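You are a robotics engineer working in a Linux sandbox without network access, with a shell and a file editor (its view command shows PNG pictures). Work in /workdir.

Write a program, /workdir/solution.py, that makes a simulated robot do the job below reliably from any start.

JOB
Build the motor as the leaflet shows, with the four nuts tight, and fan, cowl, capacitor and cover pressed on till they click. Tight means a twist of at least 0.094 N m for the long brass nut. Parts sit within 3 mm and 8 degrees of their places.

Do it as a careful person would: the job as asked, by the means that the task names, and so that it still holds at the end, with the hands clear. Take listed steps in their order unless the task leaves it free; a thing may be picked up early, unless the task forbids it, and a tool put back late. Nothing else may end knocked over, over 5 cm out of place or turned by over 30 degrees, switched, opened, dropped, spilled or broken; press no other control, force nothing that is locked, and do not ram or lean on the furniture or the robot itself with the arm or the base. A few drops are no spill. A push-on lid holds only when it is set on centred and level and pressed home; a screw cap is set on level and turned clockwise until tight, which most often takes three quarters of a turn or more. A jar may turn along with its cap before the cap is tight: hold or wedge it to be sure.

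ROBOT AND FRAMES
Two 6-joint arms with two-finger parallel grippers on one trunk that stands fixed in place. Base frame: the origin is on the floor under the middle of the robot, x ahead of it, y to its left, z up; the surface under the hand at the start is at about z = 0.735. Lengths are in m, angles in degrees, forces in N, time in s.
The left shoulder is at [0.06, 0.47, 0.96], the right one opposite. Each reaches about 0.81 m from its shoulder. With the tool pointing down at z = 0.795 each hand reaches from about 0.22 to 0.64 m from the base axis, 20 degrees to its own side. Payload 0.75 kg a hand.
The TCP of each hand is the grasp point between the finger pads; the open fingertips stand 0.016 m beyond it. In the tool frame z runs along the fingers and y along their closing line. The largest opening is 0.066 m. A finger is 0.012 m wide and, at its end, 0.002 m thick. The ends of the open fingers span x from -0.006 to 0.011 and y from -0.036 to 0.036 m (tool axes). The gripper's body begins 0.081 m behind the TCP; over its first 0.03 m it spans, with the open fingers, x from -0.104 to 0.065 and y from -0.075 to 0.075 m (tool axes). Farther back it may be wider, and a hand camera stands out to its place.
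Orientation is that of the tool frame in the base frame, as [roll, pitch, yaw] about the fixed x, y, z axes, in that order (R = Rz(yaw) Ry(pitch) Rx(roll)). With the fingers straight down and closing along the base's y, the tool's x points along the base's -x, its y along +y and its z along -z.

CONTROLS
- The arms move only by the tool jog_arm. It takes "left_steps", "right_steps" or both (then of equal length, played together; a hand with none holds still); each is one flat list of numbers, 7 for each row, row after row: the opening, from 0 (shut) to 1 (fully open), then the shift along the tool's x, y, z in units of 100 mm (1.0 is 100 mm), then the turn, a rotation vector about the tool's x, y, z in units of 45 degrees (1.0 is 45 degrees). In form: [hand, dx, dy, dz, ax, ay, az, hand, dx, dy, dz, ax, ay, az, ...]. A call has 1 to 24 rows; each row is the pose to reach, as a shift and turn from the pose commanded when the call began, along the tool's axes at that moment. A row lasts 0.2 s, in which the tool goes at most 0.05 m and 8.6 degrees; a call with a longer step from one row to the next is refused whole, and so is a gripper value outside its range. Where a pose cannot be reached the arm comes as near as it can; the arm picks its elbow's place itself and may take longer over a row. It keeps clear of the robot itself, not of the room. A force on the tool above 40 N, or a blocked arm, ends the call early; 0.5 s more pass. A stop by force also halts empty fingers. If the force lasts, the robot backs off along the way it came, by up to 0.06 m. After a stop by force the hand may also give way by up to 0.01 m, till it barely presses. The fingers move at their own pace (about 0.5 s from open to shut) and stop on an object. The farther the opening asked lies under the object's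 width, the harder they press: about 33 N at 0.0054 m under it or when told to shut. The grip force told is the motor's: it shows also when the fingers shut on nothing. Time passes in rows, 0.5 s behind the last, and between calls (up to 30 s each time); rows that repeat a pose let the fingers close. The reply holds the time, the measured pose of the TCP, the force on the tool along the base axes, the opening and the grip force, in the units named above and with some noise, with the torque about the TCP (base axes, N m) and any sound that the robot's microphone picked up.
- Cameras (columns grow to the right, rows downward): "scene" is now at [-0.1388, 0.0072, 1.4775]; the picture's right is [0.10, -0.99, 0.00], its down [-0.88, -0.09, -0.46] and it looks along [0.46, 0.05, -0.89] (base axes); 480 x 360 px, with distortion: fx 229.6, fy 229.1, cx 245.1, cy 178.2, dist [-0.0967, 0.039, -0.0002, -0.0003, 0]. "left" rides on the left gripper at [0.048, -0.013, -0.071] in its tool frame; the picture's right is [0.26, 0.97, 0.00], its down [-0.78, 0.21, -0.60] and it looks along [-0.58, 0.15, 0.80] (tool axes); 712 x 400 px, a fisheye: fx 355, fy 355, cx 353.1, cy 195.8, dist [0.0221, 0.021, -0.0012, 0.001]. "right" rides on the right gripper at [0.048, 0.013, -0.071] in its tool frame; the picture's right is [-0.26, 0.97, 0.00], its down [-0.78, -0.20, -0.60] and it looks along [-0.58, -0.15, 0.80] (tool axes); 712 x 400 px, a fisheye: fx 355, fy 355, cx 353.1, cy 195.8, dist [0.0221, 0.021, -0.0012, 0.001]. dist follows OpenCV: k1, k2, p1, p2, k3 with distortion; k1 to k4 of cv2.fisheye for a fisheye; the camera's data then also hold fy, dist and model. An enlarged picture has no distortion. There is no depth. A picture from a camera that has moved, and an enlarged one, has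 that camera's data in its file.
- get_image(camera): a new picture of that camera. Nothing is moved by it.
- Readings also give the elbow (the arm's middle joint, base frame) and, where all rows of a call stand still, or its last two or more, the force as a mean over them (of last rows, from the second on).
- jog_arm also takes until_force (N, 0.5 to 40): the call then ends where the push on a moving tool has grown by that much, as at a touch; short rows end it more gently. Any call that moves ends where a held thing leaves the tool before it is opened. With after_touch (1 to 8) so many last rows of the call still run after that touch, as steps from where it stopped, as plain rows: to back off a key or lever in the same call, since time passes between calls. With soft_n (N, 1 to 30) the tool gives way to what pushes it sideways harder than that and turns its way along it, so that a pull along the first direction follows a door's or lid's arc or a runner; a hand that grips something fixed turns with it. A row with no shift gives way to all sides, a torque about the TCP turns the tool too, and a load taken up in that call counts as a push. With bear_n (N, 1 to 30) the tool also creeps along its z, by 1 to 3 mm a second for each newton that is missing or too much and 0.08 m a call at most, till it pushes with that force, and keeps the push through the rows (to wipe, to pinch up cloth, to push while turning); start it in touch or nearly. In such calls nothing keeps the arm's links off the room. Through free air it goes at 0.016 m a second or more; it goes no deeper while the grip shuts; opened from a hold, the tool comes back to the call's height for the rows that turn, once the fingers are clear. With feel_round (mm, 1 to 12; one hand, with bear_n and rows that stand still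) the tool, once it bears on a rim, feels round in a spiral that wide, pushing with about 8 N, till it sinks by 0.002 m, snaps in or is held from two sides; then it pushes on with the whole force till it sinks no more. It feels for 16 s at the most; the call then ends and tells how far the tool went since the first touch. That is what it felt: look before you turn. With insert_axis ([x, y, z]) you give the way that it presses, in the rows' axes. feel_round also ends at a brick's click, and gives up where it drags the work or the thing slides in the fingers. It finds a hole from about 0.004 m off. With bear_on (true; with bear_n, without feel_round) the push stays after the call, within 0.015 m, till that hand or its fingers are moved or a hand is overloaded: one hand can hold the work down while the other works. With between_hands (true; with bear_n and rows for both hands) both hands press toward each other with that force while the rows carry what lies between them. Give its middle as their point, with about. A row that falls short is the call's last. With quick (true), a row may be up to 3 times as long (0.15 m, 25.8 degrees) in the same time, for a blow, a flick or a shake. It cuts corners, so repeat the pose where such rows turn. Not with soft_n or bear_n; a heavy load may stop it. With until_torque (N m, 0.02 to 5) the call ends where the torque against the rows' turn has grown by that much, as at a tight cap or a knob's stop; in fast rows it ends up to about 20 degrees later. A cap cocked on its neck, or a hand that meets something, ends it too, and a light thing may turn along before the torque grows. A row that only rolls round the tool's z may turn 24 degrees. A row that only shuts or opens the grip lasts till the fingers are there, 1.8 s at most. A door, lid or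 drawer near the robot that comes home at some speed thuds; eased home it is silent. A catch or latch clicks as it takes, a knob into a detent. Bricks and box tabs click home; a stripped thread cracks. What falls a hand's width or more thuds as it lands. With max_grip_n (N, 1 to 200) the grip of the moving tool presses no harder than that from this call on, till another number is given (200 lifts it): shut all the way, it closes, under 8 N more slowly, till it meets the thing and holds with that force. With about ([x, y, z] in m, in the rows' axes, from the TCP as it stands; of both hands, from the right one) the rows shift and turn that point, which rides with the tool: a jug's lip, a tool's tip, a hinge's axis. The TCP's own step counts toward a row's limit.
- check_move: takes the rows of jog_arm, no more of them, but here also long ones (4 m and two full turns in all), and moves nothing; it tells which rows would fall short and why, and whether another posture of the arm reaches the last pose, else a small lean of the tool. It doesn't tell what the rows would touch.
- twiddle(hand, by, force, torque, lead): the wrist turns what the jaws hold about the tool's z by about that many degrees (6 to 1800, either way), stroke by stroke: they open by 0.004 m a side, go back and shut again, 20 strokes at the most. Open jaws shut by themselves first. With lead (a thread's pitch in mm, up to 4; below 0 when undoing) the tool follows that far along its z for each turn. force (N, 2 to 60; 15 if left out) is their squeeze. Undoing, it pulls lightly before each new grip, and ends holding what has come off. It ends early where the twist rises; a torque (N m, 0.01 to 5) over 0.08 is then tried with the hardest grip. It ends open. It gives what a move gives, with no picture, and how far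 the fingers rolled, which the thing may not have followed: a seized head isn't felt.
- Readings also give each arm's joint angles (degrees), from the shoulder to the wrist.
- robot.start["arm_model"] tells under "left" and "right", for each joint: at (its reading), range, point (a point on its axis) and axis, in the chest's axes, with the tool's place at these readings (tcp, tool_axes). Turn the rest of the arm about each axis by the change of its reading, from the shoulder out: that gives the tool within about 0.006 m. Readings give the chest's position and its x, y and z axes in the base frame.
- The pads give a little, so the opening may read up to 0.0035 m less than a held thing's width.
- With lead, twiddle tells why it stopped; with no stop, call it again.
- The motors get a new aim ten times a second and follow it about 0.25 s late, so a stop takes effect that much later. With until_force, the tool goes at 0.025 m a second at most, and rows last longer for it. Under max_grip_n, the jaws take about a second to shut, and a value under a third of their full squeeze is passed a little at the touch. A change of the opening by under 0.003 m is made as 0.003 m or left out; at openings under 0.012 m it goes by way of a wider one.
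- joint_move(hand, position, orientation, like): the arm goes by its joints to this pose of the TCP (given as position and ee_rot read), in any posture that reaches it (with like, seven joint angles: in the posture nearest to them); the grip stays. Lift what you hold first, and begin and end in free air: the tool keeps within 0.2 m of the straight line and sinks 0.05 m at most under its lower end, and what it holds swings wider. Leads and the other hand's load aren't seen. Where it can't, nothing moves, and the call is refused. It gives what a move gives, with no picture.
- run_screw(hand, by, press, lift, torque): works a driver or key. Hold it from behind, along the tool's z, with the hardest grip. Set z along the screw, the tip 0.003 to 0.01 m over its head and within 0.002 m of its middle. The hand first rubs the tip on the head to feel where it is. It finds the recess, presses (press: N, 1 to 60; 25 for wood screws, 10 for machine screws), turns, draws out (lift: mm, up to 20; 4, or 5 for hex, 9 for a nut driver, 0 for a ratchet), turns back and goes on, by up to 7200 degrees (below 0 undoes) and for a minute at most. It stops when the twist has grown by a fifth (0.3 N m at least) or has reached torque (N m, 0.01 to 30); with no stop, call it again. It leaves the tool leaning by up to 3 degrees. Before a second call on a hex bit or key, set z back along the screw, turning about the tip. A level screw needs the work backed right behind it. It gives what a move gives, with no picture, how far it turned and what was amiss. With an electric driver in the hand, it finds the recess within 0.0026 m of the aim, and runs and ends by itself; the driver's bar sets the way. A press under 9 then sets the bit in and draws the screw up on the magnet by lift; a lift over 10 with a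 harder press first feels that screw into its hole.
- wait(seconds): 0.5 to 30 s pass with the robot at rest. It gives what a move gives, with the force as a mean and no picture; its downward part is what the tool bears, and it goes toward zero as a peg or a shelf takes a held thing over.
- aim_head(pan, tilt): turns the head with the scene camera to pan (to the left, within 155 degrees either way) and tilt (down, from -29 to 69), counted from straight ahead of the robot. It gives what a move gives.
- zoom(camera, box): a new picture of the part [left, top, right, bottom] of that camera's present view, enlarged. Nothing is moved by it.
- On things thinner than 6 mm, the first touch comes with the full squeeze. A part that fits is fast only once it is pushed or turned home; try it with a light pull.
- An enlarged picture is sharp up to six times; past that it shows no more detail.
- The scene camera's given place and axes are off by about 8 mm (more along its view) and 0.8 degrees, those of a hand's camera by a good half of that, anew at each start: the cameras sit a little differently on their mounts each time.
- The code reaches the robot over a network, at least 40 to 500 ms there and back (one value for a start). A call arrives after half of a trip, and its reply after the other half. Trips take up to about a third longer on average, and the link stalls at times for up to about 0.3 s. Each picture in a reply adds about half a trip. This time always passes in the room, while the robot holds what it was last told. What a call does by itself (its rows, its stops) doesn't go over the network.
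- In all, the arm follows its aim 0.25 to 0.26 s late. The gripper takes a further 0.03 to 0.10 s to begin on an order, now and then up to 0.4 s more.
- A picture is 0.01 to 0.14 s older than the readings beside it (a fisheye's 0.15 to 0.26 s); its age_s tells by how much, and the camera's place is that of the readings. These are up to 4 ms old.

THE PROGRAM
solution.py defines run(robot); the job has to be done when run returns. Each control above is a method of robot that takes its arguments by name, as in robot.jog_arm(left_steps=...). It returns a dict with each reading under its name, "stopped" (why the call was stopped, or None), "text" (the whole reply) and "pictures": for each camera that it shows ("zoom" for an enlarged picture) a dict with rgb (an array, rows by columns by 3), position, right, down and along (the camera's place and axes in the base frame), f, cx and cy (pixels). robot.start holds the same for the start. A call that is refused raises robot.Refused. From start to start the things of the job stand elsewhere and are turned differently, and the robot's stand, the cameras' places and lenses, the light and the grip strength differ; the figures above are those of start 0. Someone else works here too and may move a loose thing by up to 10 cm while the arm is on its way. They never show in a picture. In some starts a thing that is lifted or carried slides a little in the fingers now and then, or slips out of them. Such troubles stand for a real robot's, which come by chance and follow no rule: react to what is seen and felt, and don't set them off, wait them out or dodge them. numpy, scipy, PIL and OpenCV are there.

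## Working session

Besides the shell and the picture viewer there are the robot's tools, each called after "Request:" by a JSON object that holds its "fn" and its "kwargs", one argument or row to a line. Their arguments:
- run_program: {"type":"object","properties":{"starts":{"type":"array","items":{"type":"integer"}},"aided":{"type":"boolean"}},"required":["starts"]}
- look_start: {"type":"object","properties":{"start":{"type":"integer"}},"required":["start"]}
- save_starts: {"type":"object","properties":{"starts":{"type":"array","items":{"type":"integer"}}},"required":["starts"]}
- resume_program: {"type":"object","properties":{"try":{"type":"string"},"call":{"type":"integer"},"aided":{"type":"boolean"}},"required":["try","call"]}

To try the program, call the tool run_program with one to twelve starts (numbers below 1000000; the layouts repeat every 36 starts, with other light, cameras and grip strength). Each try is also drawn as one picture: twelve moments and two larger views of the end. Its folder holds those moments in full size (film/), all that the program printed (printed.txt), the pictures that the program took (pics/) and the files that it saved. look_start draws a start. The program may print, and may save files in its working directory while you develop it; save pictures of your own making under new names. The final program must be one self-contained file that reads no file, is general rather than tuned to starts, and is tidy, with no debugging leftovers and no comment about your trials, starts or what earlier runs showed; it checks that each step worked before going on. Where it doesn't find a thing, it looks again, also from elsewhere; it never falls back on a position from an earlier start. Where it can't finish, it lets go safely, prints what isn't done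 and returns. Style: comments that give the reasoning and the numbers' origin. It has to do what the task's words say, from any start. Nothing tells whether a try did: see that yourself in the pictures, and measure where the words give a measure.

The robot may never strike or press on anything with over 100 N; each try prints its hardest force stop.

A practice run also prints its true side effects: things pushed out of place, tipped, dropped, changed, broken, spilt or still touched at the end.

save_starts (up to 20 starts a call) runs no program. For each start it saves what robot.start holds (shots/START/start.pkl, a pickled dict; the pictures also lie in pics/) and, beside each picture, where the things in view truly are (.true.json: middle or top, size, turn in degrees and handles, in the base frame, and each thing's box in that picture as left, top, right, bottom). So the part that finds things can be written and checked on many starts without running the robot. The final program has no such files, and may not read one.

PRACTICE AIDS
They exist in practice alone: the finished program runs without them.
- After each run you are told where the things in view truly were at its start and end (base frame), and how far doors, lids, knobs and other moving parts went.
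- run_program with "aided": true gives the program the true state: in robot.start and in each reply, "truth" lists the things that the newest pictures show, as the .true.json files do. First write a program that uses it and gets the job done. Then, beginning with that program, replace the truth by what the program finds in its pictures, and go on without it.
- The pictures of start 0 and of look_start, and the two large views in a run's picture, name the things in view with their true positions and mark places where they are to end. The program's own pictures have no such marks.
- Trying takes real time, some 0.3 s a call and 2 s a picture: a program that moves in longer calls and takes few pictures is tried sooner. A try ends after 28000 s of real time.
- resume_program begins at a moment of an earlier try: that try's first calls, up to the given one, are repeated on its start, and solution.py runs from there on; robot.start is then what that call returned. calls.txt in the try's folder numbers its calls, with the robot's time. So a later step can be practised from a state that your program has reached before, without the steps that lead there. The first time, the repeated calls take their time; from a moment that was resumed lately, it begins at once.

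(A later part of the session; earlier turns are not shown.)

```bash
cd /workdir && cat src/m9_a_fit.py
```

```text
# ---------------------------------------------------------------- taking parts up and putting them in

HOVER = 28 * MM  # how far above its work a hand waits and looks


class Fitter(Workshop):
    """Takes parts up and puts them in. A hand's `plan` tells how it holds its load and where that is to go."""

    def inspect(self, arm, part, T=None):
        """Look at a part; if there is room and a clear sight, from just where the tool will go in to take it at T."""
        before = None if T is None else backed(T, LOOK_FROM)
        handy = (T is not None and self.bench.room(apply(before, hand_points(arm.JAWS))) > 8 * MM
                 and hidden_share(self.bench, part, (before @ arm.eye)[:3, 3]) < 0.25)
        q = arm.posture(before) if handy else viewpoint(self.bench, arm, part)
        if q is None:
            raise Trouble(f"the {arm.side} hand cannot look at the {part.kind.name}")
        self.look_from(arm, q)
        self.locate(arm, part)

    def grip(self, plan, T, way):
        """Close the hand on a part, with the tool at T, coming from the direction `way`."""
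        arm, part, grasp = plan.arm, plan.part, plan.grasp
        before = shifted(T, 0.9 * MM * way)  # while the jaws shut, the hand creeps on by about a millimetre
        arm.close_in(before, grasp.pad, way, 1.1 * MM, depth_counts=1)
        short = (apply(arm.tool, grasp.pad) - apply(before, grasp.pad)) @ way
        if short > 0.8 * MM:  # the jaws would slide off a low part's edge
            arm.run_along(before, way, (0, -min(short / MM, 1.5)))
        if 0 < grasp.height < 1 * MM:  # for a thin ring on the tray, the fingertips have to be right down
            arm.bear(grasp.pad, 2)
        arm.set_jaws(0, max_grip_n=part.kind.squeeze)
        print("   grip", d6(difference(inverse(T) @ arm.tool, np.eye(4))), "width %.1f force %.1f" % (arm.width / MM, arm.reading("finger_force")))  # DEV
        if not grasp.least - 4 * MM < arm.width < grasp.width + 4 * MM:
            raise Trouble(f"the fingers missed the {part.kind.name}")
        slip = inverse(arm.tool) @ T
        slip[1, 3] -= apply(slip, grasp.pad)[1]  # the jaws centre it between them
        arm.load, arm.plan, arm.held, arm.gripped = part, plan, slip @ inverse(grasp.tool), arm.width

    def take(self, plan):
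        arm, grasp = plan.arm, plan.grasp
        T = plan.pick
        way = UP if plan.from_above else -T[:3, 2]
        self.park(self.other(arm))
        self.shape_hand(arm, grasp.wide)
        if np.linalg.norm(apply(arm.tool, grasp.pad) - apply(T, grasp.pad) - 40 * MM * way) > 15 * MM or arm.tool[:3, 1] @ T[:3, 1] < 0.98:
            self.move(arm, arm.posture(shifted(T, 30 * MM * way)))
        self.grip(plan, T, way)
        T = arm.tool
        if plan.drag.any():
            arm.glide(shifted(T, 12 * MM * UP), 6 * MM)
            arm.glide(shifted(T, plan.drag + 15 * MM * UP), 10 * MM)
        arm.glide(shifted(T, plan.drag + 30 * MM * UP), 6 * MM, hold=1)

    def sight_load(self, plan, at_motor=True):
        """Measure how the load sits in the fingers; returns how far that is from what was thought."""
        arm, part, kind = plan.arm, plan.part, plan.part.kind
        expected = part.pose = arm.tool @ arm.held
        views, doubt = self.views_of(part, self.eyes if at_motor else [arm], at_motor), spread(1.5, 1.5, 2, 2)
        slid = [seek(view, kind.shape, [expected], 7 * MM, 0.6 * MM, level=False)[0] for view in views]
        T, agree = self.measure(part, views, doubt, [expected] + slid)
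        if agree < 0.6:  # it may have swung about the line between the pads
            pad = arm.tool @ pose(plan.grasp.pad)
            swung = [pad @ pose(R=rot_y(a * DEG)) @ inverse(pad) @ expected for a in range(-45, 46, 5)]
            T, agree = self.measure(part, views, doubt, [T] + [seek(view, kind.shape, swung, 10 * MM, 0.6 * MM, level=False)[0] for view in views])
        if agree > 0.35:
            part.pose, arm.held = T, inverse(arm.tool) @ T
        plan.grasp = copy.copy(plan.grasp)
        plan.grasp.tool = inverse(arm.held)
        return departure(kind, part.pose, expected)

    def plan_load(self, arm, goal, afresh=False):
        """Where to take the load, as it truly sits in the fingers: where it was to go if possible, else to a free spot."""
        old, part = arm.plan, arm.load
        moved = self.sight_load(old, at_motor=False)

        def plan_to(target):
            return plan_placing(self.bench, arm, part, old.grasp, target)

        plan = Plan(np.inf) if afresh else plan_to(old.goal) or (old if moved < 3 * MM else Plan(np.inf))
        for onward in (goal if goal and goal.kind is part.kind else None, None):
            plan = plan or plan_via_spot(self.bench, self.arms, part, onward, plan_to)
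        arm.plan = plan or plan_putting_down(self.bench, arm, old.grasp)
        return arm.plan

    def fetch(self, goal, afresh):
        """Get a part for a goal into a hand in such a way that it can be put there; returns the plan for that.

        With `afresh`, a part that is already held is set down and taken anew.
        """
        seen, good_enough = [], 8
        for _ in range(18):
            for arm in self.arms:
                if arm.load:
                    self.bench.daring = 0.0
                    plan = self.plan_load(arm, goal, afresh)
                    print("  carry", describe(plan))  # DEV
                    if plan.goal is goal:
                        return plan
                    self.set_aside(plan)
                    seen, good_enough = [], good_enough + 4
            parts, afresh = self.bench.loose(goal.kind), False
            plan = (plan_job(self.bench, self.arms, [part for part, _ in seen[-1:] if part in parts], goal, good_enough)
                    or plan_job(self.bench, self.arms, parts, goal, good_enough))
            if plan: print("  plan t=%.0f" % self.link.readings["time_s"], describe(plan))  # DEV
            unseen = [part for part in parts if all(part is not other for other, _ in seen)]
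            if (plan.part, plan.arm) in seen:
                self.take(plan)
            elif plan:
                self.inspect(plan.arm, plan.part, None if plan.from_above else plan.pick)
                seen.append((plan.part, plan.arm))
            elif unseen:  # that there is no grasp may be due to a badly known pose
                seen.append((unseen[0], self.by_reach(unseen[0].middle)[0]))
                self.inspect(*seen[-1][::-1])
            elif parts and self.bench.daring < 5 * MM:
                self.bench.daring += 3 * MM
            else:
                break
        raise Trouble(f"no {goal.kind.name} is to be {'had' if self.bench.loose(goal.kind) else 'seen'}")

    def height(self, plan):
        """The height of the part's foot, going by the hand."""
        return (apply(plan.arm.tool, plan.grasp.pad) - apply(plan.tool(0), plan.grasp.pad))[2]

    def sink(self, plan, T, floor, course=None):
        """Go straight down from T, where a fine approach has ended, till the part's foot is at the height `floor`;
        returns whether it got there. It ends early where the hand is held up, or the foot veers from above `course`."""
        arm = plan.arm
        top = now = self.height(plan)
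        gone, free, plan.trail = 0.0, arm.borne, []
        while now - floor > 0.6 * MM:
            # The arm gives about 1 mm for 1.7 N, so 6 mm at a time cannot build up much force unnoticed.
            step = np.clip(now - floor + 0.5 * MM, 2 * MM, 6 * MM)
            arm.run_along(T, -UP, np.linspace(gone, gone + step, 4) / MM)
            gone, before, now = gone + step, now, self.height(plan)
            print("    sink", apply(inverse(self.bench.base) @ arm.tool @ inverse(plan.grasp.tool), np.zeros(3)) / MM, "short %.1f" % ((gone - top + now) / MM), arm.reading("contact_force"))  # DEV
            plan.trail.append((arm.tool @ inverse(plan.grasp.tool))[:3, 3])
            if course is not None and now - floor > 0.6 * MM and np.linalg.norm((plan.trail[-1] - course)[:2]) > 1.4 * MM:
                return False
            free = min(free, arm.borne)
            if before - now > 0.6 * step:
                top = now + gone
            elif gone - (top - now) > (3 if arm.borne > free + 4 else 6.5) * MM:
                return False
        return True

    def let_go(self, plan):
        arm = plan.arm
        arm.load = None
        arm.set_jaws(plan.grasp.loose)
        self.link.call("wait", seconds=0.5)
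        arm.glide(shifted(arm.tool, 25 * MM * UP), 6 * MM, hold=1)

    def set_aside(self, plan):
        arm, spot = plan.arm, plan.goal
        self.park(self.other(arm))
        self.move(arm, arm.posture(plan.tool(spot.clear)))
        self.sight_load(plan, at_motor=False)
        T = plan.tool(4 * MM)
        arm.close_in(T, plan.grasp.pad, within=3 * MM)
        self.sink(plan, T, -2 * MM)
        arm.bear(plan.grasp.pad, 0)
        plan.part.pose = spot.rest(plan.R)
        self.let_go(plan)

    def bring(self, plan, z, sweep=0.0):
        """Take the hand to a little above where it has its part at the height z, and the other hand's camera to watch."""
        arm, part, goal = plan.arm, plan.part, plan.goal
        above = plan.tool(max(goal.clear, z + HOVER))
        q = arm.posture(above)
        if self.meets_other(arm, q) or self.meets_other(arm, arm.posture(plan.tool(z, sweep))):
            self.park(self.other(arm))
        self.move(arm, q)
        self.track_motor(arm)
        if goal.clear > z + HOVER + 8 * MM:
            arm.glide(plan.tool(z + HOVER), 8 * MM)
        if arm.load:
            part.pose = goal.pose(z, plan.R)
        self.watch(arm, part, [plan.tool(z), plan.tool(z, sweep), plan.tool(goal.home, sweep / 2), above])

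    def lean_of(self, goal):
        """How far the top of the part at a goal stands beside its place."""
        if goal is None or self.gap(goal) is None:
            return np.zeros(3)
        return (apply(goal.part.pose, goal.kind.height * UP) - goal.pose(0)[:3, 3]) * [1, 1, 0]

    def ease_in(self, plan, T):
        """Go down from T with a thin ring, which gives way in the fingers so easily that only the cameras can tell
        whether it enters; returns whether it has."""
        part, goal, gone = plan.part, plan.goal, 0.0
        for _ in range(3):
            step = self.height(plan) - goal.release
            plan.arm.run_along(T, -UP, np.linspace(gone, gone + step, 4) / MM)
            gone, slid = gone + step, self.sight_load(plan)
            # A tilted washer still falls down its rod, but a tilted bearing jams in its seat.
            if np.linalg.norm((part.pose - goal.pose(0))[:2, 3]) > 1.5 * MM or part.kind is BEARING and tilt_of(part.pose) > 5 * DEG:
                return False
            if part.pose[2, 3] < goal.caught or slid > 1.2 * MM:
                break
        return part.pose[2, 3] < goal.caught

    def lower(self, plan):
        """Lower the load into its place, as far as it goes without force."""
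        arm, part, goal = plan.arm, plan.part, plan.goal
        nudges = itertools.cycle(np.array([(0, 0, 0), (1, 0, 0), (-1, 0, 0), (0, 1, 0), (0, -1, 0)]) * MM)
        attitude, slid = plan.tool(0)[:3, :3], self.sight_load(plan)
        aim, nudge, lead = self.lean_of(goal.onto), np.zeros(3), np.zeros(3)
        for attempt in range(9):
            if slid > 4 * MM or np.linalg.norm(rot_vector(plan.tool(0)[:3, :3] @ attitude.T)) > 6 * DEG:
                raise Trouble(f"the {part.kind.name} has shifted in the fingers")
            T = shifted(plan.tool(max(goal.entry + 2.5 * MM, goal.release)), aim + nudge + lead)
            arm.close_in(T, arm.held[:3, 3])
            slid, target = self.sight_load(plan), goal.pose(0)[:3, 3] + aim + nudge
            if np.linalg.norm((part.pose[:3, 3] - target - lead)[:2]) > goal.within + 0.15 * attempt * MM:
                continue
            if goal.gently:
                if self.ease_in(plan, T):
                    return
            else:
                # A part that can jam askew has to go down freely, unless that has failed again and again.
                wary = goal.jams < 90 * DEG and attempt < 6
                down = self.sink(plan, T, goal.release, target if wary else None)
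                if goal.clicks and not down and goal.caught < self.height(plan) < goal.entry - 4 * MM:
                    arm.bear(plan.grasp.pad, 9)  # a push fit that is well inside only rubs
                if down or self.height(plan) < goal.caught and not wary:
                    if goal.release == goal.home or not down:
                        arm.bear(plan.grasp.pad, 0)
                    return
                # Where the joints' friction has led the foot astray on the first step down, it will do so again.
                # If it is held up for no such reason, the aim is tried a little to each side.
                veer = (plan.trail[0] - target) * [1, 1, 0]
                if np.linalg.norm(veer) > 1.3 * MM:
                    lead = np.clip(lead - 0.7 * veer, -2.5 * MM, 2.5 * MM)
                else:
                    nudge = next(nudges)
            arm.glide(shifted(T, (HOVER - 2.5 * MM) * UP), 6 * MM)
            slid, aim = self.sight_load(plan), self.lean_of(goal.onto)
        raise Trouble(f"the {part.kind.name} does not go in")

    def insert(self, plan):
        part, goal = plan.part, plan.goal
        self.bring(plan, goal.entry)
        self.link.clicked = self.link.thudded = False
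        try:
            self.lower(plan)
        except Trouble as trouble:
            if plan.arm.load:
                raise
            print(trouble)  # right over its place, so it may well have fallen in
        part.pose = goal.pose(np.clip(self.height(plan), goal.home, max(goal.entry, goal.release)), plan.R)
        goal.part, goal.plan, part.fitted = part, plan, True
        self.let_go(plan)

    def gap(self, goal):
        """How far the part that has been let go at a goal stands above its place; None if it is not seen there."""
        part, kind, before = goal.part, goal.kind, goal.part.pose
        if not self.eyes:
            self.gather_round(part)
        R, top = rot_z(yaw_of(inverse(goal.site) @ before)), max(before[2, 3], goal.home) + 3 * MM
        guesses = [goal.pose(z, R @ rot_z(spin)) for z in np.linspace(goal.home, top, 2 + int((top - goal.home) / (2.5 * MM)))
                   for spin in (turns(kind, 2.5 * MM) if kind in (NUT, FAN) else [0])]
        part.pose = goal.pose((before[2, 3] + goal.home) / 2)
        views = self.views_of(part, self.eyes)
        part.pose = goal.pose(before[2, 3] if kind is NUT else goal.home)
        T, agree = self.measure(part, views, spread(0.6, 2, 3, 8), guesses)
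        if kind is FAN and agree < 0.55:  # its short bore lets it hang askew on the shaft's tip
            guesses = [goal.site @ pose((goal.release + z * MM) * UP, tipped(tilt * DEG, toward * DEG) @ rot_z(spin)) for z in (-1, 2)
                       for tilt in range(10, 43, 8) for toward in range(0, 360, 30) for spin in turns(kind, 4 * MM)]
            T, agree = self.measure(part, views, spread(2, 3, 6, 10), [T] + likeliest(views, kind.shape, guesses))
        # The shield's bare lug looks half like a washer.
        there = (agree > (0.6 if kind is WASHER else 0.48) and np.linalg.norm((T - goal.pose(0))[:2, 3]) < 3.5 * MM
                 and T[2, 3] > goal.home - 1.5 * MM)
        part.pose = T if there else before
        return T[2, 3] - goal.home + kind.radius * max(0, tilt_of(T) - 2 * DEG) if there else None

    def reach_for(self, goal, grasp_at, sweep=0.0):
        """Bring an empty hand to above the part that stands at a goal; returns the plan."""
        z = max(goal.part.pose[2, 3], goal.home)
        for heights in ([z, goal.home], [z]):
            plans = [plan_touch(self.bench, [arm], goal, grasp_at, heights, sweep) for arm in self.arms]
            plan = min(plans, key=lambda plan: plan.cost - 0.5 * (plan.arm in self.eyes[:1]))
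            if plan:
                print("  touch t=%.0f" % self.link.readings["time_s"], describe(plan))  # DEV
                self.shape_hand(plan.arm, plan.grasp.loose)
                self.bring(plan, z, sweep)
                return plan
        raise Trouble(f"no hand can get at the {goal.kind.name} on the motor")

    def tamp(self, goal, width, most):
        """Press on a part's top with the fingertips, harder and harder, up to `most` newtons or a click."""
        askew, rise = (inverse(goal.site) @ goal.part.pose)[:2, 2], goal.kind.radius * np.sin(tilt_of(goal.part.pose))
        if tilt_of(goal.part.pose) > goal.jams:  # it is only levelled, by a press on its high side
            goal, width, most = copy.copy(goal), 0, 10 if goal.clicks else most
            goal.at = goal.at - 0.55 * goal.kind.radius * unit(askew)
        plan = self.reach_for(goal, lambda lean: Tamp(goal.kind, lean, width))
        arm, pad, force = plan.arm, plan.grasp.pad, 6.0
        T = plan.tool(max(goal.part.pose[2, 3], goal.home) + rise + 3.5 * MM)
        arm.close_in(T, pad, within=0.9 * MM)
        self.sink(plan, T, goal.home - 1 * MM)
        for _ in range(9):
            arm.bear(pad, force)
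            print("    press %.0f" % force, (apply(arm.tool, pad) - apply(plan.tool(goal.home), pad)) / MM, arm.reading("contact_force"))  # DEV
            astray = self.height(plan) < goal.home - 3 * MM or np.linalg.norm((apply(arm.tool, pad) - apply(T, pad))[:2]) > 5 * MM
            if self.link.clicked or astray or arm.borne > most - 1.5:
                break
            force = min(force + np.clip(most - arm.borne, 2, 6), most + 5)
        arm.bear(pad, 0)
        arm.glide(shifted(arm.tool, 25 * MM * UP), 6 * MM, hold=1)
        self.shape_hand(arm, max(width, 30 * MM))

    def strayed(self, kind):
        """Has the part of this kind that was just fitted left its place? Then its double has to turn up on the bench."""
        known, self.bench.spare = self.bench.loose(kind), kind
        try:
            self.survey()
        finally:
            self.bench.spare = None
        for part in self.bench.loose(kind):
            if self.bench.missing(kind) < 0 and part not in known:
                try:
                    self.inspect(self.by_reach(part.middle)[0], part)
                except Trouble:
                    self.bench.parts.remove(part)
        return self.bench.missing(kind) < 0

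    def seat(self, goal):
        """See to it that the part which has been let go at a goal is home."""
        # Push fits go home under 24 N at most, and the force reading is off by some newtons; the others only slide.
        presses = list(zip(itertools.cycle(goal.tamps), (31, 35, 35) if goal.clicks else (12, 20)))
        while not (goal.clicks and self.link.clicked):
            gap, fell, self.link.thudded = self.gap(goal), self.link.thudded, False
            # Thin rings are hard to make out in their places, and come to no harm by a press; other parts may topple.
            doubtful = fell or gap is None and not (presses and goal.kind.height < 9 * MM)
            if fell and gap is None or doubtful and self.strayed(goal.kind):
                self.bench.parts.remove(goal.part)
                goal.part = None
                raise Trouble(f"the {goal.kind.name} has not stayed in its place")
            if not goal.clicks and gap is not None and gap < goal.slack:
                break
            if presses:
                width, force = presses.pop(0)
                self.tamp(goal, width * MM, force)
            elif goal.clicks or (gap or 0) > 2.6 * MM:
                goal.stuck = True
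                raise Trouble(f"the {goal.kind.name} is stuck short of its place")
            else:
                break
        for done in filter(None, (goal, goal.onto)):
            z = done.part.pose[2, 3] if done.kind is NUT else done.home
            done.part.pose = done.pose(z, done.plan.R if done.fold else rot_z(yaw_of(inverse(done.site) @ done.part.pose)))

    def extract(self, goal):
        """Take a stuck part out again, the way that it went in."""
        plan, part = goal.plan, goal.part
        arm, z, goal.stuck = plan.arm, part.pose[2, 3], False
        self.shape_hand(arm, plan.grasp.loose)
        self.bring(plan, z)
        self.grip(plan, plan.tool(z), UP)
        arm.load, free = None, arm.borne
        arm.glide(shifted(arm.tool, 6 * MM * UP), 2 * MM)
        if free - arm.borne > part.kind.weight + 8:
            arm.bear(plan.grasp.pad, 0)
            raise Trouble(f"the {goal.kind.name} does not come out with a light pull")
        arm.load, goal.part, part.fitted = part, None, False
        arm.glide(plan.tool(goal.entry + HOVER), 4 * MM)

    def free_hands(self):
        self.bench.daring = 0.0
        for arm in self.arms:
            if not arm.load and arm.opening == 0:
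                arm.set_jaws(arm.width + 6 * MM)
                self.link.call("wait", seconds=0.5)
            self.withdraw(arm, self.bulk(arm))

    def persist(self, work):
        """Do a piece of work; after a mishap get the hands clear, look at the bench and try again."""
        for attempt in range(8):
            try:
                if attempt:
                    self.free_hands()
                    if not any(arm.load for arm in self.arms):
                        self.survey()
                return work(attempt)
            except Trouble as trouble:
                print(f"{trouble}; trying again")
                last = trouble
        raise last

    def put_in(self, goal, attempt):
        if goal.stuck:
            self.extract(goal)
        if goal.part is None:
            self.insert(self.fetch(goal, afresh=attempt % 3 == 2 and goal.kind is not ROTOR))  # which cannot stand
        self.seat(goal)

    def stand_down(self):
        """Set down what is held, and draw both hands back."""
        self.free_hands()
        for arm in self.arms:
            if arm.load:
                self.set_aside(self.plan_load(arm, None, afresh=True))
        self.park_both()
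```

```bash
cd /workdir && cat src/m9_b_job.py src/m7_setup.py
```

```text
# ---------------------------------------------------------------- the nuts

FLAT = 60 * DEG
LEAD = 1 * MM / 6  # what a nut sinks for each flat: the M6 thread has a pitch of 1 mm


class Mechanic(Fitter):
    """Also runs the nuts down, a flat at a time: over the motor a hand has to lean, so its wrist cannot spin them."""

    def stroke(self, plan, z, shift, steps):
        """Take a new grip on the nut at the height z and turn it on, while the hand goes by `shift`; returns whether it resisted.

        A nut that resists wedges the jaws apart. For that its corners need the grip force (about 33 N) times a flat's
        length (7.45 mm): some 0.25 N m, well over the 0.094 N m that are asked for. The turn is made in several
        `steps`, so that it stops there: once past the corners, the jaws would twist the nut back.
        """
        arm = plan.arm
        path = [arm.posture(shifted(plan.tool(z, share * FLAT), plan.trim * UP + shift * min(1, 3 * share)))
                for share in np.linspace(0, 1, 9)]
        back = arm.aims_for(path[:plan.turned][::-1] or path[:1], path[plan.turned])
        aims = [arm.aim] + back + back[-1:] * 2
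        arm.drive(aims, [plan.grasp.loose / arm.JAWS] * (len(aims) - 1) + [0], max_grip_n=NUT.squeeze)
        narrowest, plan.turned, too_high = arm.width, 0, self.height(plan) - z
        plan.trim = np.clip(plan.trim - 0.6 * too_high, -9 * MM, 9 * MM)  # an arm sags more or less than reckoned
        if not 10 * MM < narrowest < 16 * MM:
            if too_high > 4 * MM and plan.trim > -9 * MM:  # the jaws have shut above the nut; the next stroke is lower
                return False
            raise Trouble("the fingers missed the nut")
        widths = [narrowest]  # DEV
        for aims in np.array_split(arm.aims_for(path[1:], path[0]), steps):
            arm.drive(aims)
            plan.turned += len(aims)
            widths.append(arm.width)  # DEV
            if arm.width > narrowest + 0.45 * MM:
                break
            narrowest = min(narrowest, arm.width)
        print("    stroke z %.1f" % (z / MM),  np.array(widths) / MM, (apply(arm.tool, plan.grasp.pad) - apply(plan.tool(z), plan.grasp.pad)) / MM, arm.reading("contact_force"), "trim %.1f" % (plan.trim / MM))  # DEV
        return arm.width > narrowest + 0.45 * MM

    def nut_height(self, goal, expected):
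        """The height of a nut's foot as the cameras see it, or else as expected."""
        goal.part.pose = goal.pose(expected, rot_z(yaw_of(inverse(goal.site) @ goal.part.pose)))
        return expected if self.gap(goal) is None else goal.part.pose[2, 3]

    def run_down(self, goal, snug=False):
        """Turn a nut till it is tight, or if only `snug` till it is nearly down; returns how many strokes that took."""
        def wrench(lean):
            grasp = Grasp(NUT, 0, lean, 12.9 * MM, 0, NUT.grip)
            grasp.loose = grasp.width + 8 * MM  # the corners pass with 3 mm to spare on each side
            return grasp

        plan = self.reach_for(goal, wrench, FLAT)
        z, strokes, stalled = self.nut_height(goal, goal.part.pose[2, 3]), 0, 0
        plan.arm.close_in(plan.tool(z), plan.grasp.pad, within=0.8 * MM)
        tight, plan.trim = False, plan.arm.offset[2]
        while not tight and not (snug and z < goal.home + 0.75 * MM):
            near = z < goal.home + 1.1 * MM and not snug
            count = 8 if near else int(np.clip(round((z - goal.home - (0.6 if snug else 0.9) * MM) / LEAD), 1, 12))
            # The arm's friction makes each stroke nudge the motor the same way, so the hand leans against its drift.
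            start, drift = z, self.bench.base[:3, 3]
            pull = -unit(drift) * np.clip(0.6 * (np.linalg.norm(drift) - 1.5 * MM), 0, 2 * MM)
            for _ in range(count):
                # Till the thread has caught, the hand bears on it with a few newtons.
                starting = z > goal.home + 4 * MM and (stalled or strokes < 4)
                tight = self.stroke(plan, z, -2 * MM * UP if starting else pull - LEAD * UP, 4 if near or stalled else 1)
                strokes, z = strokes + 1, max(z - LEAD, goal.home)
                if tight:
                    break
            self.track_motor(plan.arm)
            seen = self.nut_height(goal, z)
            stalled = stalled + 1 if near or seen > z + 0.6 * (start - z) + 0.3 * MM else 0
            z = seen if stalled else (z + seen) / 2
            goal.part.pose[2, 3] = z
            if z > goal.home + 2.6 * MM and (stalled > 1 or stalled and tight):
                goal.stuck = True
                raise Trouble("a nut does not run down its rod")
            tight &= z < goal.home + 2.6 * MM
            if stalled > 3 and not tight:
                raise Trouble("a nut does not get tight")
        self.let_go(plan)
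        return strokes

    def screw_on(self, goal, attempt, snug=False):
        if goal.stuck or goal.part is None or attempt:
            self.put_in(goal, attempt)
        return self.run_down(goal, snug)

    def fit_nuts(self, goals):
        """Fit the four nuts, crosswise.

        A nut that is tightened alone tips the end shield over the stator's rim. So the first one waits just above its
        washer till the opposite one is tight. Then all are gone over, till four in a row no longer turn.
        """
        first, opposite, *others = goals
        self.persist(lambda attempt: self.screw_on(first, attempt, snug=True))
        firm = 0
        for goal in [opposite, first, *others] * 4:
            strokes = self.persist(lambda attempt: self.screw_on(goal, attempt))
            print("nut done in", strokes, "strokes t=%.0f" % self.link.readings["time_s"])  # DEV
            firm = firm + 1 if strokes <= 1 else 1
            if firm == 4:
                break


# ---------------------------------------------------------------- the job

def leaflet(site):
    """The leaflet's steps after the base, each as its name and its goals. The heights follow from the parts' sizes."""
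    rods = [rectangle(ROD, ROD, 0)[k][:2] for k in (0, 2, 1, 3)]
    rotor = Goal(site, ROTOR, (0, 0), 147, 59, 17.3, 17.3, caught=45, slack=2.5, tamps=[0])
    return [
        ("wave spring", [Goal(site, SPRING, (0, 0), 147, 53, 56.5, 41.9, slack=3, tamps=[17])]),
        ("lower bearing", [Goal(site, BEARING, (0, 0), 147, 51.2, 48, 43.3, tamps=[15], gently=True, jams=4)]),
        ("stator", [Goal(site, STATOR, (0, 0), 147, 46.75, 41.65, 41.65, slack=2.2, tamps=[55])]),
        ("rotor", [rotor]),
        ("upper bearing", [Goal(site, BEARING, (0, 0), 172, 144, 103.3, 103.3, tamps=[15], onto=rotor)]),
        ("top end shield", [Goal(site, SHIELD, (0, 0), 165, 135, 103.6, 103.6, caught=124, fold=4, tamps=[30])]),
        # A held washer would catch in the thread, so it is let go as soon as the rod's tip is through it.
        ("washers", [Goal(site, WASHER, rod, 160, 131.9, 129.8, 119.5, within=0.6, caught=131.2, slack=2, tamps=[8.5], gently=True)
                     for rod in rods]),
        ("nuts", [Goal(site, NUT, rod, 160, 131.9, 127.6, 121.65, slack=8, tamps=[0]) for rod in rods]),
        ("slinger ring", [Goal(site, SLINGER, (0, 0), 172, 143.5, 127.4, 127.4, slack=1.5, tamps=[12.5])]),
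        ("fan", [Goal(site, FAN, (0, 0), 172, 143.5, 138, 133.2, caught=142, tamps=[0], clicks=True, jams=18)]),
        ("cowl", [Goal(site, COWL, (0, 0), 172, 147, 121, 119.65, tamps=[20, 55], clicks=True)]),
        ("cover", [Goal(site, COVER, BOX, 64, 34, 30, 27.6, caught=31.5, fold=2, tamps=[20], clicks=True)]),
        ("capacitor", [Goal(site, CAPACITOR, CUP, 58, 27.85, 13, 7.8, caught=18, tamps=[8], clicks=True)])]


def run(robot):
    try:
        mechanic = Mechanic(robot)
    except Trouble as trouble:
        print(f"Nothing is done: {trouble}.")
        return
    steps = leaflet(mechanic.bench.base)
    try:
        mechanic.persist(lambda attempt: attempt or mechanic.survey())
        while steps:
            goals = steps[0][1]
            if goals[0].kind is NUT:
                mechanic.fit_nuts(goals)
            else:
                for goal in goals:
                    mechanic.persist(lambda attempt: mechanic.put_in(goal, attempt))
            steps.pop(0)
    except Trouble as trouble:
        print(f"Not done: {', '.join(name for name, _ in steps)} ({trouble}).")
    try:
        mechanic.stand_down()
    except Trouble as trouble:
        print(f"The hands are not clear: {trouble}.")
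# ---------------------------------------------------------------- setting up

TRAY_HEIGHT = 0.735 - TABLE  # in the robot's frame, on a table as high as the robot's description says


class Head:
    """The head camera. It finds the motor base, and so its own place in the bench frame."""

    def __init__(self, link):
        self.link = link
        for pan, tilt, x, y in ((0, 52, 0.47, 0), (15, 50, 0.45, 0.2), (-15, 50, 0.45, -0.2), (0, 42, 0.6, 0)):
            link.call("aim_head", pan=pan, tilt=tilt)
            link.call("wait", seconds=0.5)
            self.lens, self.to_bench = View(link.picture("scene")), np.eye(4)
            if self.find_motor(np.array([x, y, TRAY_HEIGHT])):
                return
        raise Trouble("the motor base is not in sight")

    def zoom(self, at, half):
        """An enlarged picture about a point, of `half` pixels of the plain picture to each side."""
        self.lens.camera = self.to_bench @ self.lens.given
        middle = np.clip(self.lens.project(at)[0], half, np.array(self.lens.rgb.shape[1::-1]) - half)
        view = View(self.link.picture("scene", [*(middle - half), *(middle + half)]))
        view.camera = self.to_bench @ view.given
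        return view

    def views(self):
        """The tray and the table round it, in eight pictures that are enlarged as far as they stay sharp."""
        return [self.zoom(np.array([x, y, 10]) * MM, 40) for x in (-100, 110) for y in (-360, -120, 120, 360)]

    def find_motor(self, near):
        view = self.zoom(near, 62)
        guesses = [pose(near + [x, y, 0], rot_z(turn * DEG)) for x in (-0.07, 0.07) for y in (-0.12, 0, 0.12) for turn in (-4, 0, 4)]
        T, _ = seek(view, BASE, guesses, 0.1, 2 * MM)
        T, _ = fit([(view, BASE)], T, spread(10, 3, 0.5, 3), np.array([4, 3, 2, 1.5, 1]) * MM)
        self.to_bench = inverse(T)
        # The tray is nine times as wide as the base, so it fixes the camera's errors much better.
        kit = Shape().add(BASE, np.eye(4)).add(TRAY_SHAPE, np.eye(4))
        for kind, at in NESTS:
            kit.add(kind.shape, pose(np.array(at) * MM))
        X, agree = fit([(view, kit) for view in self.views()], np.eye(4), spread(20, 20, 1.5, 2),
                       np.array([12, 8, 6, 4, 3, 2, 1.5, 1, 0.8]) * MM)
        print("head %.2f" % agree)  # DEV
        self.to_bench = inverse(T @ X)
        return agree > 0.55

    @property
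    def stand(self):
        """The robot's base frame in the bench frame, to about 25 mm. Any tilt of the tray is the camera's own."""
        T, eye = inverse(self.to_bench), self.lens.given[:3, 3]
        level = rot(np.cross(T[:3, 2], UP))
        return inverse(pose(eye + level @ (T[:3, 3] - eye), rot_z(yaw_of(level @ T[:3, :3]))))


def fix_on_base(arm, view, doubt):
    """Improve the arm's geometry from a view of the motor base, which may lie `doubt` metres beside where it should."""
    sight = unit(-view.camera[:3, 3])
    guesses = [pose(sight * depth * doubt, rot(sight * roll * doubt))
               for depth in (-0.3, 0, 0.3) for roll in np.linspace(-4, 4, 3 + 2 * int(doubt / (10 * MM)))]
    T, _ = seek(view, BASE, guesses, doubt, 2 * MM, level=False)
    T, agree = fit([(view, BASE)], T, np.repeat([30 * MM, 5 * DEG], 3), np.array([6, 5, 4, 3, 2, 1.5, 1, 0.7, 0.5]) * MM)
    print("cal", arm.side, round(agree, 2), d6(difference(T, np.eye(4))))  # DEV
    if agree > 0.68:
        arm.geometry.add_fix(view.q, inverse(T) @ view.tool)


def calibrate(arm, stand):
    """Measure how the camera sits on the hand; then look at the motor base from postures that differ in every joint."""
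    rest = rest_joints(arm.side)
    if not arm.find_fingers():
        arm.swing(rest + [0, 0, 0, 0, -25 * DEG, 0], hold=2)  # before another background
        if not arm.find_fingers():
            raise Trouble(f"the {arm.side} hand's camera does not make out the fingers")
    arm.geometry = Geometry(arm.side, stand)
    toward, fixes = azimuth(arm, np.zeros(3)), arm.geometry.fixes
    for turn, lean, sight in ((0, 15, 38), (0, 38, 52), (-45, 25, 42), (45, 25, 42), (20, 0, 45), (-20, 8, 22),
                              (30, 40, 52), (-30, 40, 52), (0, 0, 30), (0, 25, 45), (-15, 15, 35)):
        R = tool_axes(toward + turn * DEG, lean * DEG)
        # The fingertips stay 45 mm above the rods, and more while it is not known where they are. The camera sees
        # the flange at `sight` degrees from straight down.
        tip = (ROD_TOP + (45 if fixes else 70)) * MM * UP
        eye = tip + R @ (arm.eye[:3, 3] - FINGERTIP)
        back = rot_z(toward + turn * DEG) @ [-(eye[2] - FLANGE_TOP * MM) * np.tan(sight * DEG), 0, 0]
        T = pose(tip - R @ FINGERTIP + back - eye * [1, 1, 0], R)
        options = [arm.geometry.joints(shifted(T, rot_z(toward) @ [-nearer * MM, 0, 0])) for nearer in range(0, 90, 10)]
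        options = [q for q in options if within_limits(q)]
        if options and len(fixes) < 6:
            arm.swing(options[0], hold=2)
            fix_on_base(arm, arm.look(50 * MM * UP, 0.25 if fixes else 0.32), (55, 20, 15, 10)[min(len(fixes), 3)] * MM)
    arm.swing(rest)
    if len(fixes) < 4:
        raise Trouble(f"the {arm.side} hand's camera does not make out the motor base")
```

```bash
cd /workdir && cat src/m8_look.py
```

```text
# ---------------------------------------------------------------- moving and looking about the bench

FINE = np.array([2, 1.5, 1, 0.7, 0.5, 0.4]) * MM  # how far edges are sought, round by round
WIDE = np.r_[4 * MM, 3 * MM, FINE]
AREA = Kind("patch of the bench", Shape().ring(30, 0).ring(60, 0).ring(90, 0), None, 140, 0, 0, [])


def departure(kind, A, B):
    """How far apart a part's axis lies in two poses."""
    ends = np.outer([0, max(kind.height, kind.radius)], UP)
    return np.linalg.norm(apply(A, ends) - apply(B, ends), axis=1).max()


class Workshop:
    """Both arms and all cameras at the bench."""

    def __init__(self, robot):
        self.link = Link(robot)
        self.arms = [Arm(self.link, side) for side in ("left", "right")]
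        for arm in self.arms:
            arm.jump(rest_joints(arm.side))
        self.head = Head(self.link)
        for arm in self.arms:
            calibrate(arm, self.head.stand)
        left, right = (arm.geometry.shoulder for arm in self.arms)
        R = rot_z(np.arctan2(right[0] - left[0], left[1] - right[1]))
        self.bench = Bench(pose((left + right - R @ (SHOULDER["left"] + SHOULDER["right"])) / 2, R))
        self.sought = []  # missing parts, where they were last seen
        self.doubted = set()  # kinds of part that were not where the head camera saw them
        self.looked_from = {}  # for patches of the bench, the eye's place at the last search there
        self.eyes = []  # the arms whose cameras have the work in view

    def other(self, arm):
        return self.arms[1] if arm is self.arms[0] else self.arms[0]

    def by_reach(self, point):
        return sorted(self.arms, key=lambda arm: np.linalg.norm(arm.geometry.shoulder - point))

    @staticmethod
    def bulk(arm):
        """Points on a hand and its load, in the tool frame."""
        return np.vstack([hand_points(arm.width)] + ([apply(arm.held, arm.load.kind.hull)] if arm.load else []))

    def withdraw(self, arm, points):
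        """Draw a hand out of a tight spot, slowly and straight: upward, or else along its fingers."""
        start, options = arm.tool, []

        def room(shift):
            return self.bench.room(apply(shifted(start, shift), points), [arm.load])

        if room(0) > 7 * MM:
            return
        for way in (UP, unit(UP - start[:3, 2]), -start[:3, 2]):
            rooms = [room(10 * MM * way)]
            while rooms[-1] < 12 * MM and len(rooms) < 15:
                rooms.append(room(10 * MM * (len(rooms) + 1) * way))
            options.append((min(rooms), 10 * MM * len(rooms) * way))
            if min(rooms) > min(room(0), 2 * MM) - 1 * MM:
                break
        arm.glide(shifted(start, max(options, key=lambda option: option[0])[1]), 8 * MM)

    def shape_hand(self, arm, width):
        """Open or shut an empty hand, once there is room for that."""
        if abs(arm.opening * arm.JAWS - width) > 1 * MM:
            self.withdraw(arm, np.vstack([hand_points(w) for w in np.linspace(arm.width, width, 4)]))
            arm.set_jaws(width)

    def move(self, arm, q):
        self.eyes = [eye for eye in self.eyes if eye is not arm]
        self.withdraw(arm, self.bulk(arm))
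        vias = route(self.bench, arm, q, self.bulk(arm), self.other(arm))
        for via in vias:
            arm.swing(via, hold=2 * (via is vias[-1]))
        if arm.load:
            arm.load.pose = arm.tool @ arm.held

    def park(self, arm):
        rest = rest_joints(arm.side)
        if np.abs(arm.q - rest).max() > 6 * DEG:
            self.move(arm, rest)
        if not arm.in_step:
            arm.jump(rest)
        if not arm.load:
            self.shape_hand(arm, arm.JAWS)

    def meets_other(self, arm, q):
        """Would the arm pass close by the other one on its way to the joint angles q?"""
        return not passes(arm, arm.q, q, arm_balls(self.other(arm)))

    def park_both(self):
        for arm in sorted(self.arms, key=lambda arm: self.meets_other(arm, rest_joints(arm.side))):
            self.park(arm)

    def look_from(self, arm, q):
        self.park(self.other(arm))
        self.shape_hand(arm, arm.JAWS)
        self.move(arm, q)

    def view(self, arm, at, size):
        view, other = arm.look(at, size), self.other(arm)
        view.blockers.append((hand_solids(other.width), other.tool))
        return view

    def survey(self):
        """Find the loose parts anew: with the head camera, then whatever that misses with the hands' cameras."""
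        bench = self.bench
        self.park_both()
        placed = [part for part in bench.parts if part.fitted or any(part is arm.load for arm in self.arms)]
        believed = [part for part in bench.parts if part not in placed] + self.sought
        nested = [Part(kind, pose(np.array(at) * MM)) for kind, at in NESTS]
        nested = [part for part in nested if all(np.linalg.norm(part.middle - other.middle) > 8 * MM for other in believed)]
        bench.parts = list(placed)
        hints = Search(bench, self.head.views()).run(believed + nested, 0.45)
        doubtful = [part for part in bench.parts if part not in placed and part.kind in self.doubted]
        bench.parts = [part for part in bench.parts if part not in doubtful]
        areas = [Part(AREA, pose(np.array([x, y, 0]) * MM)) for y in (330, 110, -110, -330) for x in (-100, 80)]
        lost = [part.middle for part in believed if bench.missing(part.kind) and part not in bench.parts]
        areas.sort(key=lambda area: min([np.linalg.norm(area.middle - middle) for middle in lost], default=0))
        targets = doubtful + hints + areas
        try:
            while targets and any(map(bench.missing, KIT)):
                bench.ceiling = max(kind.height for kind in KIT if bench.missing(kind))
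                target = targets.pop(0)
                if target.kind is AREA:
                    targets[:0] = self.search_at(target)[:2]
                elif bench.missing(target.kind) and all(np.linalg.norm(target.middle - part.middle) > 8 * MM for part in bench.parts):
                    self.search_at(target)
        finally:
            bench.ceiling = TABLE
            self.sought = [part for part in believed if bench.missing(part.kind) and part not in bench.parts]
        print("survey: missing", [kind.name for kind in KIT if bench.missing(kind)], [(p.kind.name[:5], (p.pose[:3, 3] / MM).round().astype(int).tolist(), round(tilt_of(p.pose) / DEG)) for p in bench.loose()])  # DEV

    def search_at(self, target):
        """Look for missing parts about a target, from another side than the last time; returns the doubtful finds."""
        patch = (target.kind, *np.round(target.middle[:2] / 0.05))
        for arm in self.by_reach(target.middle):
            q = None if arm.load else viewpoint(self.bench, arm, target, beside=self.looked_from.get(patch))
            if q is not None:
                self.looked_from[patch] = (arm.geometry.tool(q) @ arm.eye)[:3, 3]
                try:
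                    self.look_from(arm, q)
                except Trouble as trouble:
                    print(trouble)
                    continue
                view = self.view(arm, target.middle, max(0.14, 2 * target.kind.size + 0.06))
                self.link.robot.note("view", camera=view.camera, tool=view.tool, width=arm.width, kind=target.kind.name, T=target.pose)  # DEV
                print("  search", target.kind.name, target.middle / MM)  # DEV
                return Search(self.bench, [view], close=True).run([] if target.kind is AREA else [target], 0.4)
        return []

    def locate(self, arm, part):
        """Measure a loose part's pose from close by."""
        kind, before = part.kind, part.pose
        view = self.view(arm, part.middle, 2 * kind.size + 0.05)
        view.blockers += self.bench.solids([part]) + [(TRAY_SHAPE, np.eye(4))]
        self.link.robot.note("view", camera=view.camera, tool=view.tool, width=arm.width, kind=kind.name, T=before)  # DEV

        def best_of(guesses, handicap):
            fitted = [refine(view, kind, T, WIDE[1:]) for T in slide(view, kind, guesses, 14 * MM, 0.7 * MM)[:4]]
            return max([(agree - handicap, T) for T, agree in fitted], key=lambda found: found[0], default=(0, before))

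        found = [best_of([before @ pose(R=rot_z(a)) for a in ([0] if lies(before) else turns(kind, 2 * MM))], 0)]
        if found[0][0] < 0.72:  # it may rest in another way than was thought, or be propped on something
            pixel = view.project(part.middle)
            found += [best_of(resting_poses(kind, view, pixel, 14 * MM, lying), 0.08) for lying in {False, kind.lies}]
            T, agree = fit([(view, kind.shape)], found[0][1], doubt_for(kind, before, spread(4, 3, 8, 8)), WIDE)
            found.append((agree - 0.12, T))
        if max(agree for agree, _ in found) < 0.55 and not kind.lies:
            found.append(best_of(propped_poses(kind, view, view.project(part.middle)), 0.12))
        agree, T = max(found, key=lambda option: option[0])
        if leans(T) and agree < 0.55:  # a tilt that is a little off can lay each edge on its neighbour
            rocked = [pose(T[:3, 3], tipped(tilt * DEG, toward * DEG) @ T[:3, :3]) for tilt in (2.5, 4) for toward in range(0, 360, 45)]
            fitted = [refine(view, kind, X, FINE[2:]) for X in slide(view, kind, rocked, 3 * MM, 0.3 * MM)]
            agree, T = max([(agree, T)] + [(share - 0.12, X) for X, share in fitted], key=lambda option: option[0])
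        print("   locate", [round(a, 2) for a, _ in found], d6(difference(T, before)), "at", T[:3, 3] / MM, "tilt %.1f" % (tilt_of(T) / DEG))  # DEV
        self.link.robot.note("measure", cameras=[view.camera], kind=kind.name, T=T, agree=agree)  # DEV
        if agree < 0.42:
            self.doubted.add(kind)
            raise Trouble(f"the {kind.name} is not where it was")
        part.pose = T

    def find_motor(self, view, doubt, reaches, but=(), sought=0.0):
        """Where a view shows the motor against where it is thought to be, and the share of its edges that agree.

        With `sought`, it is first slid over the picture by up to so many metres.
        """
        hands, motor, X = view.blockers, self.bench.motor(but), np.eye(4)
        view.blockers = hands + [(part.kind.shape, part.pose) for part in self.bench.parts if not part.fitted or part in but]
        if sought:
            turned = [self.bench.base @ pose(R=rot_z(turn * DEG)) @ inverse(self.bench.base) for turn in range(-12, 13, 3)]
            X, _ = seek(view, motor, turned, sought, max(1.2 * MM, sought / 40))
        found = fit([(view, motor)], X, doubt, reaches) if len(view.outline(motor, X)[0]) > 60 else (X, 0.0)
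        view.blockers = hands
        return found

    def track_motor(self, arm):
        view, doubt = self.view(arm, apply(self.bench.base, 60 * MM * UP), 0.22), spread(3, 0.3, 0.1, 2)
        X, agree = self.find_motor(view, doubt, WIDE)
        if 0 < agree < 0.45:
            far, better = self.find_motor(view, doubt, WIDE, sought=25 * MM)
            print("   wide %.2f %.2f" % (agree, better), d6(difference(far, np.eye(4))))  # DEV
            if better > agree + 0.12:
                X, agree = far, better
        print("   track %.2f" % agree, d6(difference(X, np.eye(4))), "base", self.bench.base[:2, 3] / MM)  # DEV
        if agree > 0.42 and (np.linalg.norm(X[:2, 3]) > 0.8 * MM or abs(yaw_of(X)) > 0.5 * DEG):
            self.bench.shift_motor(pose(X[:3, 3] * [1, 1, 0], rot_z(yaw_of(X))))

    def watch(self, arm, part, poses):
        """Bring the free hand's camera to see a part from another side than the arm's own, clear of the arm at these poses."""
        other = self.other(arm)
        busy = np.vstack([arm_balls(arm)] + [arm_balls(arm, arm.geometry.joints(T)) for T in poses])
        q = viewpoint(self.bench, other, part, [(hand_solids(arm.width), poses[0])], busy, (poses[0] @ arm.eye)[:3, 3])
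        if q is None or self.meets_other(other, q):
            self.park(other)
        if q is not None and np.abs(q - other.q).max() > 4 * DEG:
            self.shape_hand(other, other.JAWS)
            self.move(other, q)
        self.eyes = [arm] if q is None else [arm, other]

    def gather_round(self, part):
        """Bring the cameras of both empty hands to a part on the motor."""
        for arm in self.by_reach(part.middle):
            q = viewpoint(self.bench, arm, part)
            if q is not None:
                self.look_from(arm, q)
                self.track_motor(arm)
                return self.watch(arm, part, [arm.tool])
        raise Trouble(f"no hand can look at the {part.kind.name}")

    def views_of(self, part, eyes, at_motor=True):
        """Enlarged pictures of a part. At the motor, each camera's pose is corrected by what it shows of that."""
        views = [self.view(eye, part.middle, 2 * max(part.kind.size + 12 * MM, 32 * MM)) for eye in eyes]
        for view, eye in zip(views, eyes):
            self.link.robot.note("view", camera=view.camera, tool=view.tool, width=eye.width, kind=part.kind.name, T=part.pose)  # DEV
            if at_motor:
                X, agree = self.find_motor(view, spread(0.6, 0.6, 0.12, 0.12), FINE[1:], [part])
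                crept, better = self.find_motor(view, spread(2.5, 0.6, 0.12, 1), WIDE, [part])
                print("    align %.2f %.2f" % (agree, better), (apply(X, part.middle) - part.middle) / MM, (apply(crept, part.middle) - part.middle) / MM)  # DEV
                if max(agree, better - 0.06) > 0.5:
                    view.camera = inverse(crept if better - 0.06 > agree else X) @ view.camera
            view.blockers += self.bench.solids([part])
        return views

    def measure(self, part, views, doubt, guesses):
        """The pose that fits views best, of those near the guesses, and the share of the part's edges that agree.

        Parallel edges can mimic each other, so the pose that was expected gets the benefit of a small doubt.
        """
        kind, items = part.kind, [(view, part.kind.shape) for view in views]
        fits = [fit(items, T, doubt_for(kind, T, doubt), FINE) for T in guesses]
        T, agree = max(fits, key=lambda found: found[1] - min(0.06, 20 * departure(kind, found[0], part.pose)))
        print("   measure %.2f" % agree, d6(difference(T, part.pose)), "at", apply(inverse(self.bench.base), T[:3, 3]) / MM, "tilt %.1f" % (tilt_of(T) / DEG))  # DEV
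        self.link.robot.note("measure", cameras=[v.camera for v in views], kind=kind.name, T=T, agree=agree)  # DEV
        return T, agree
```

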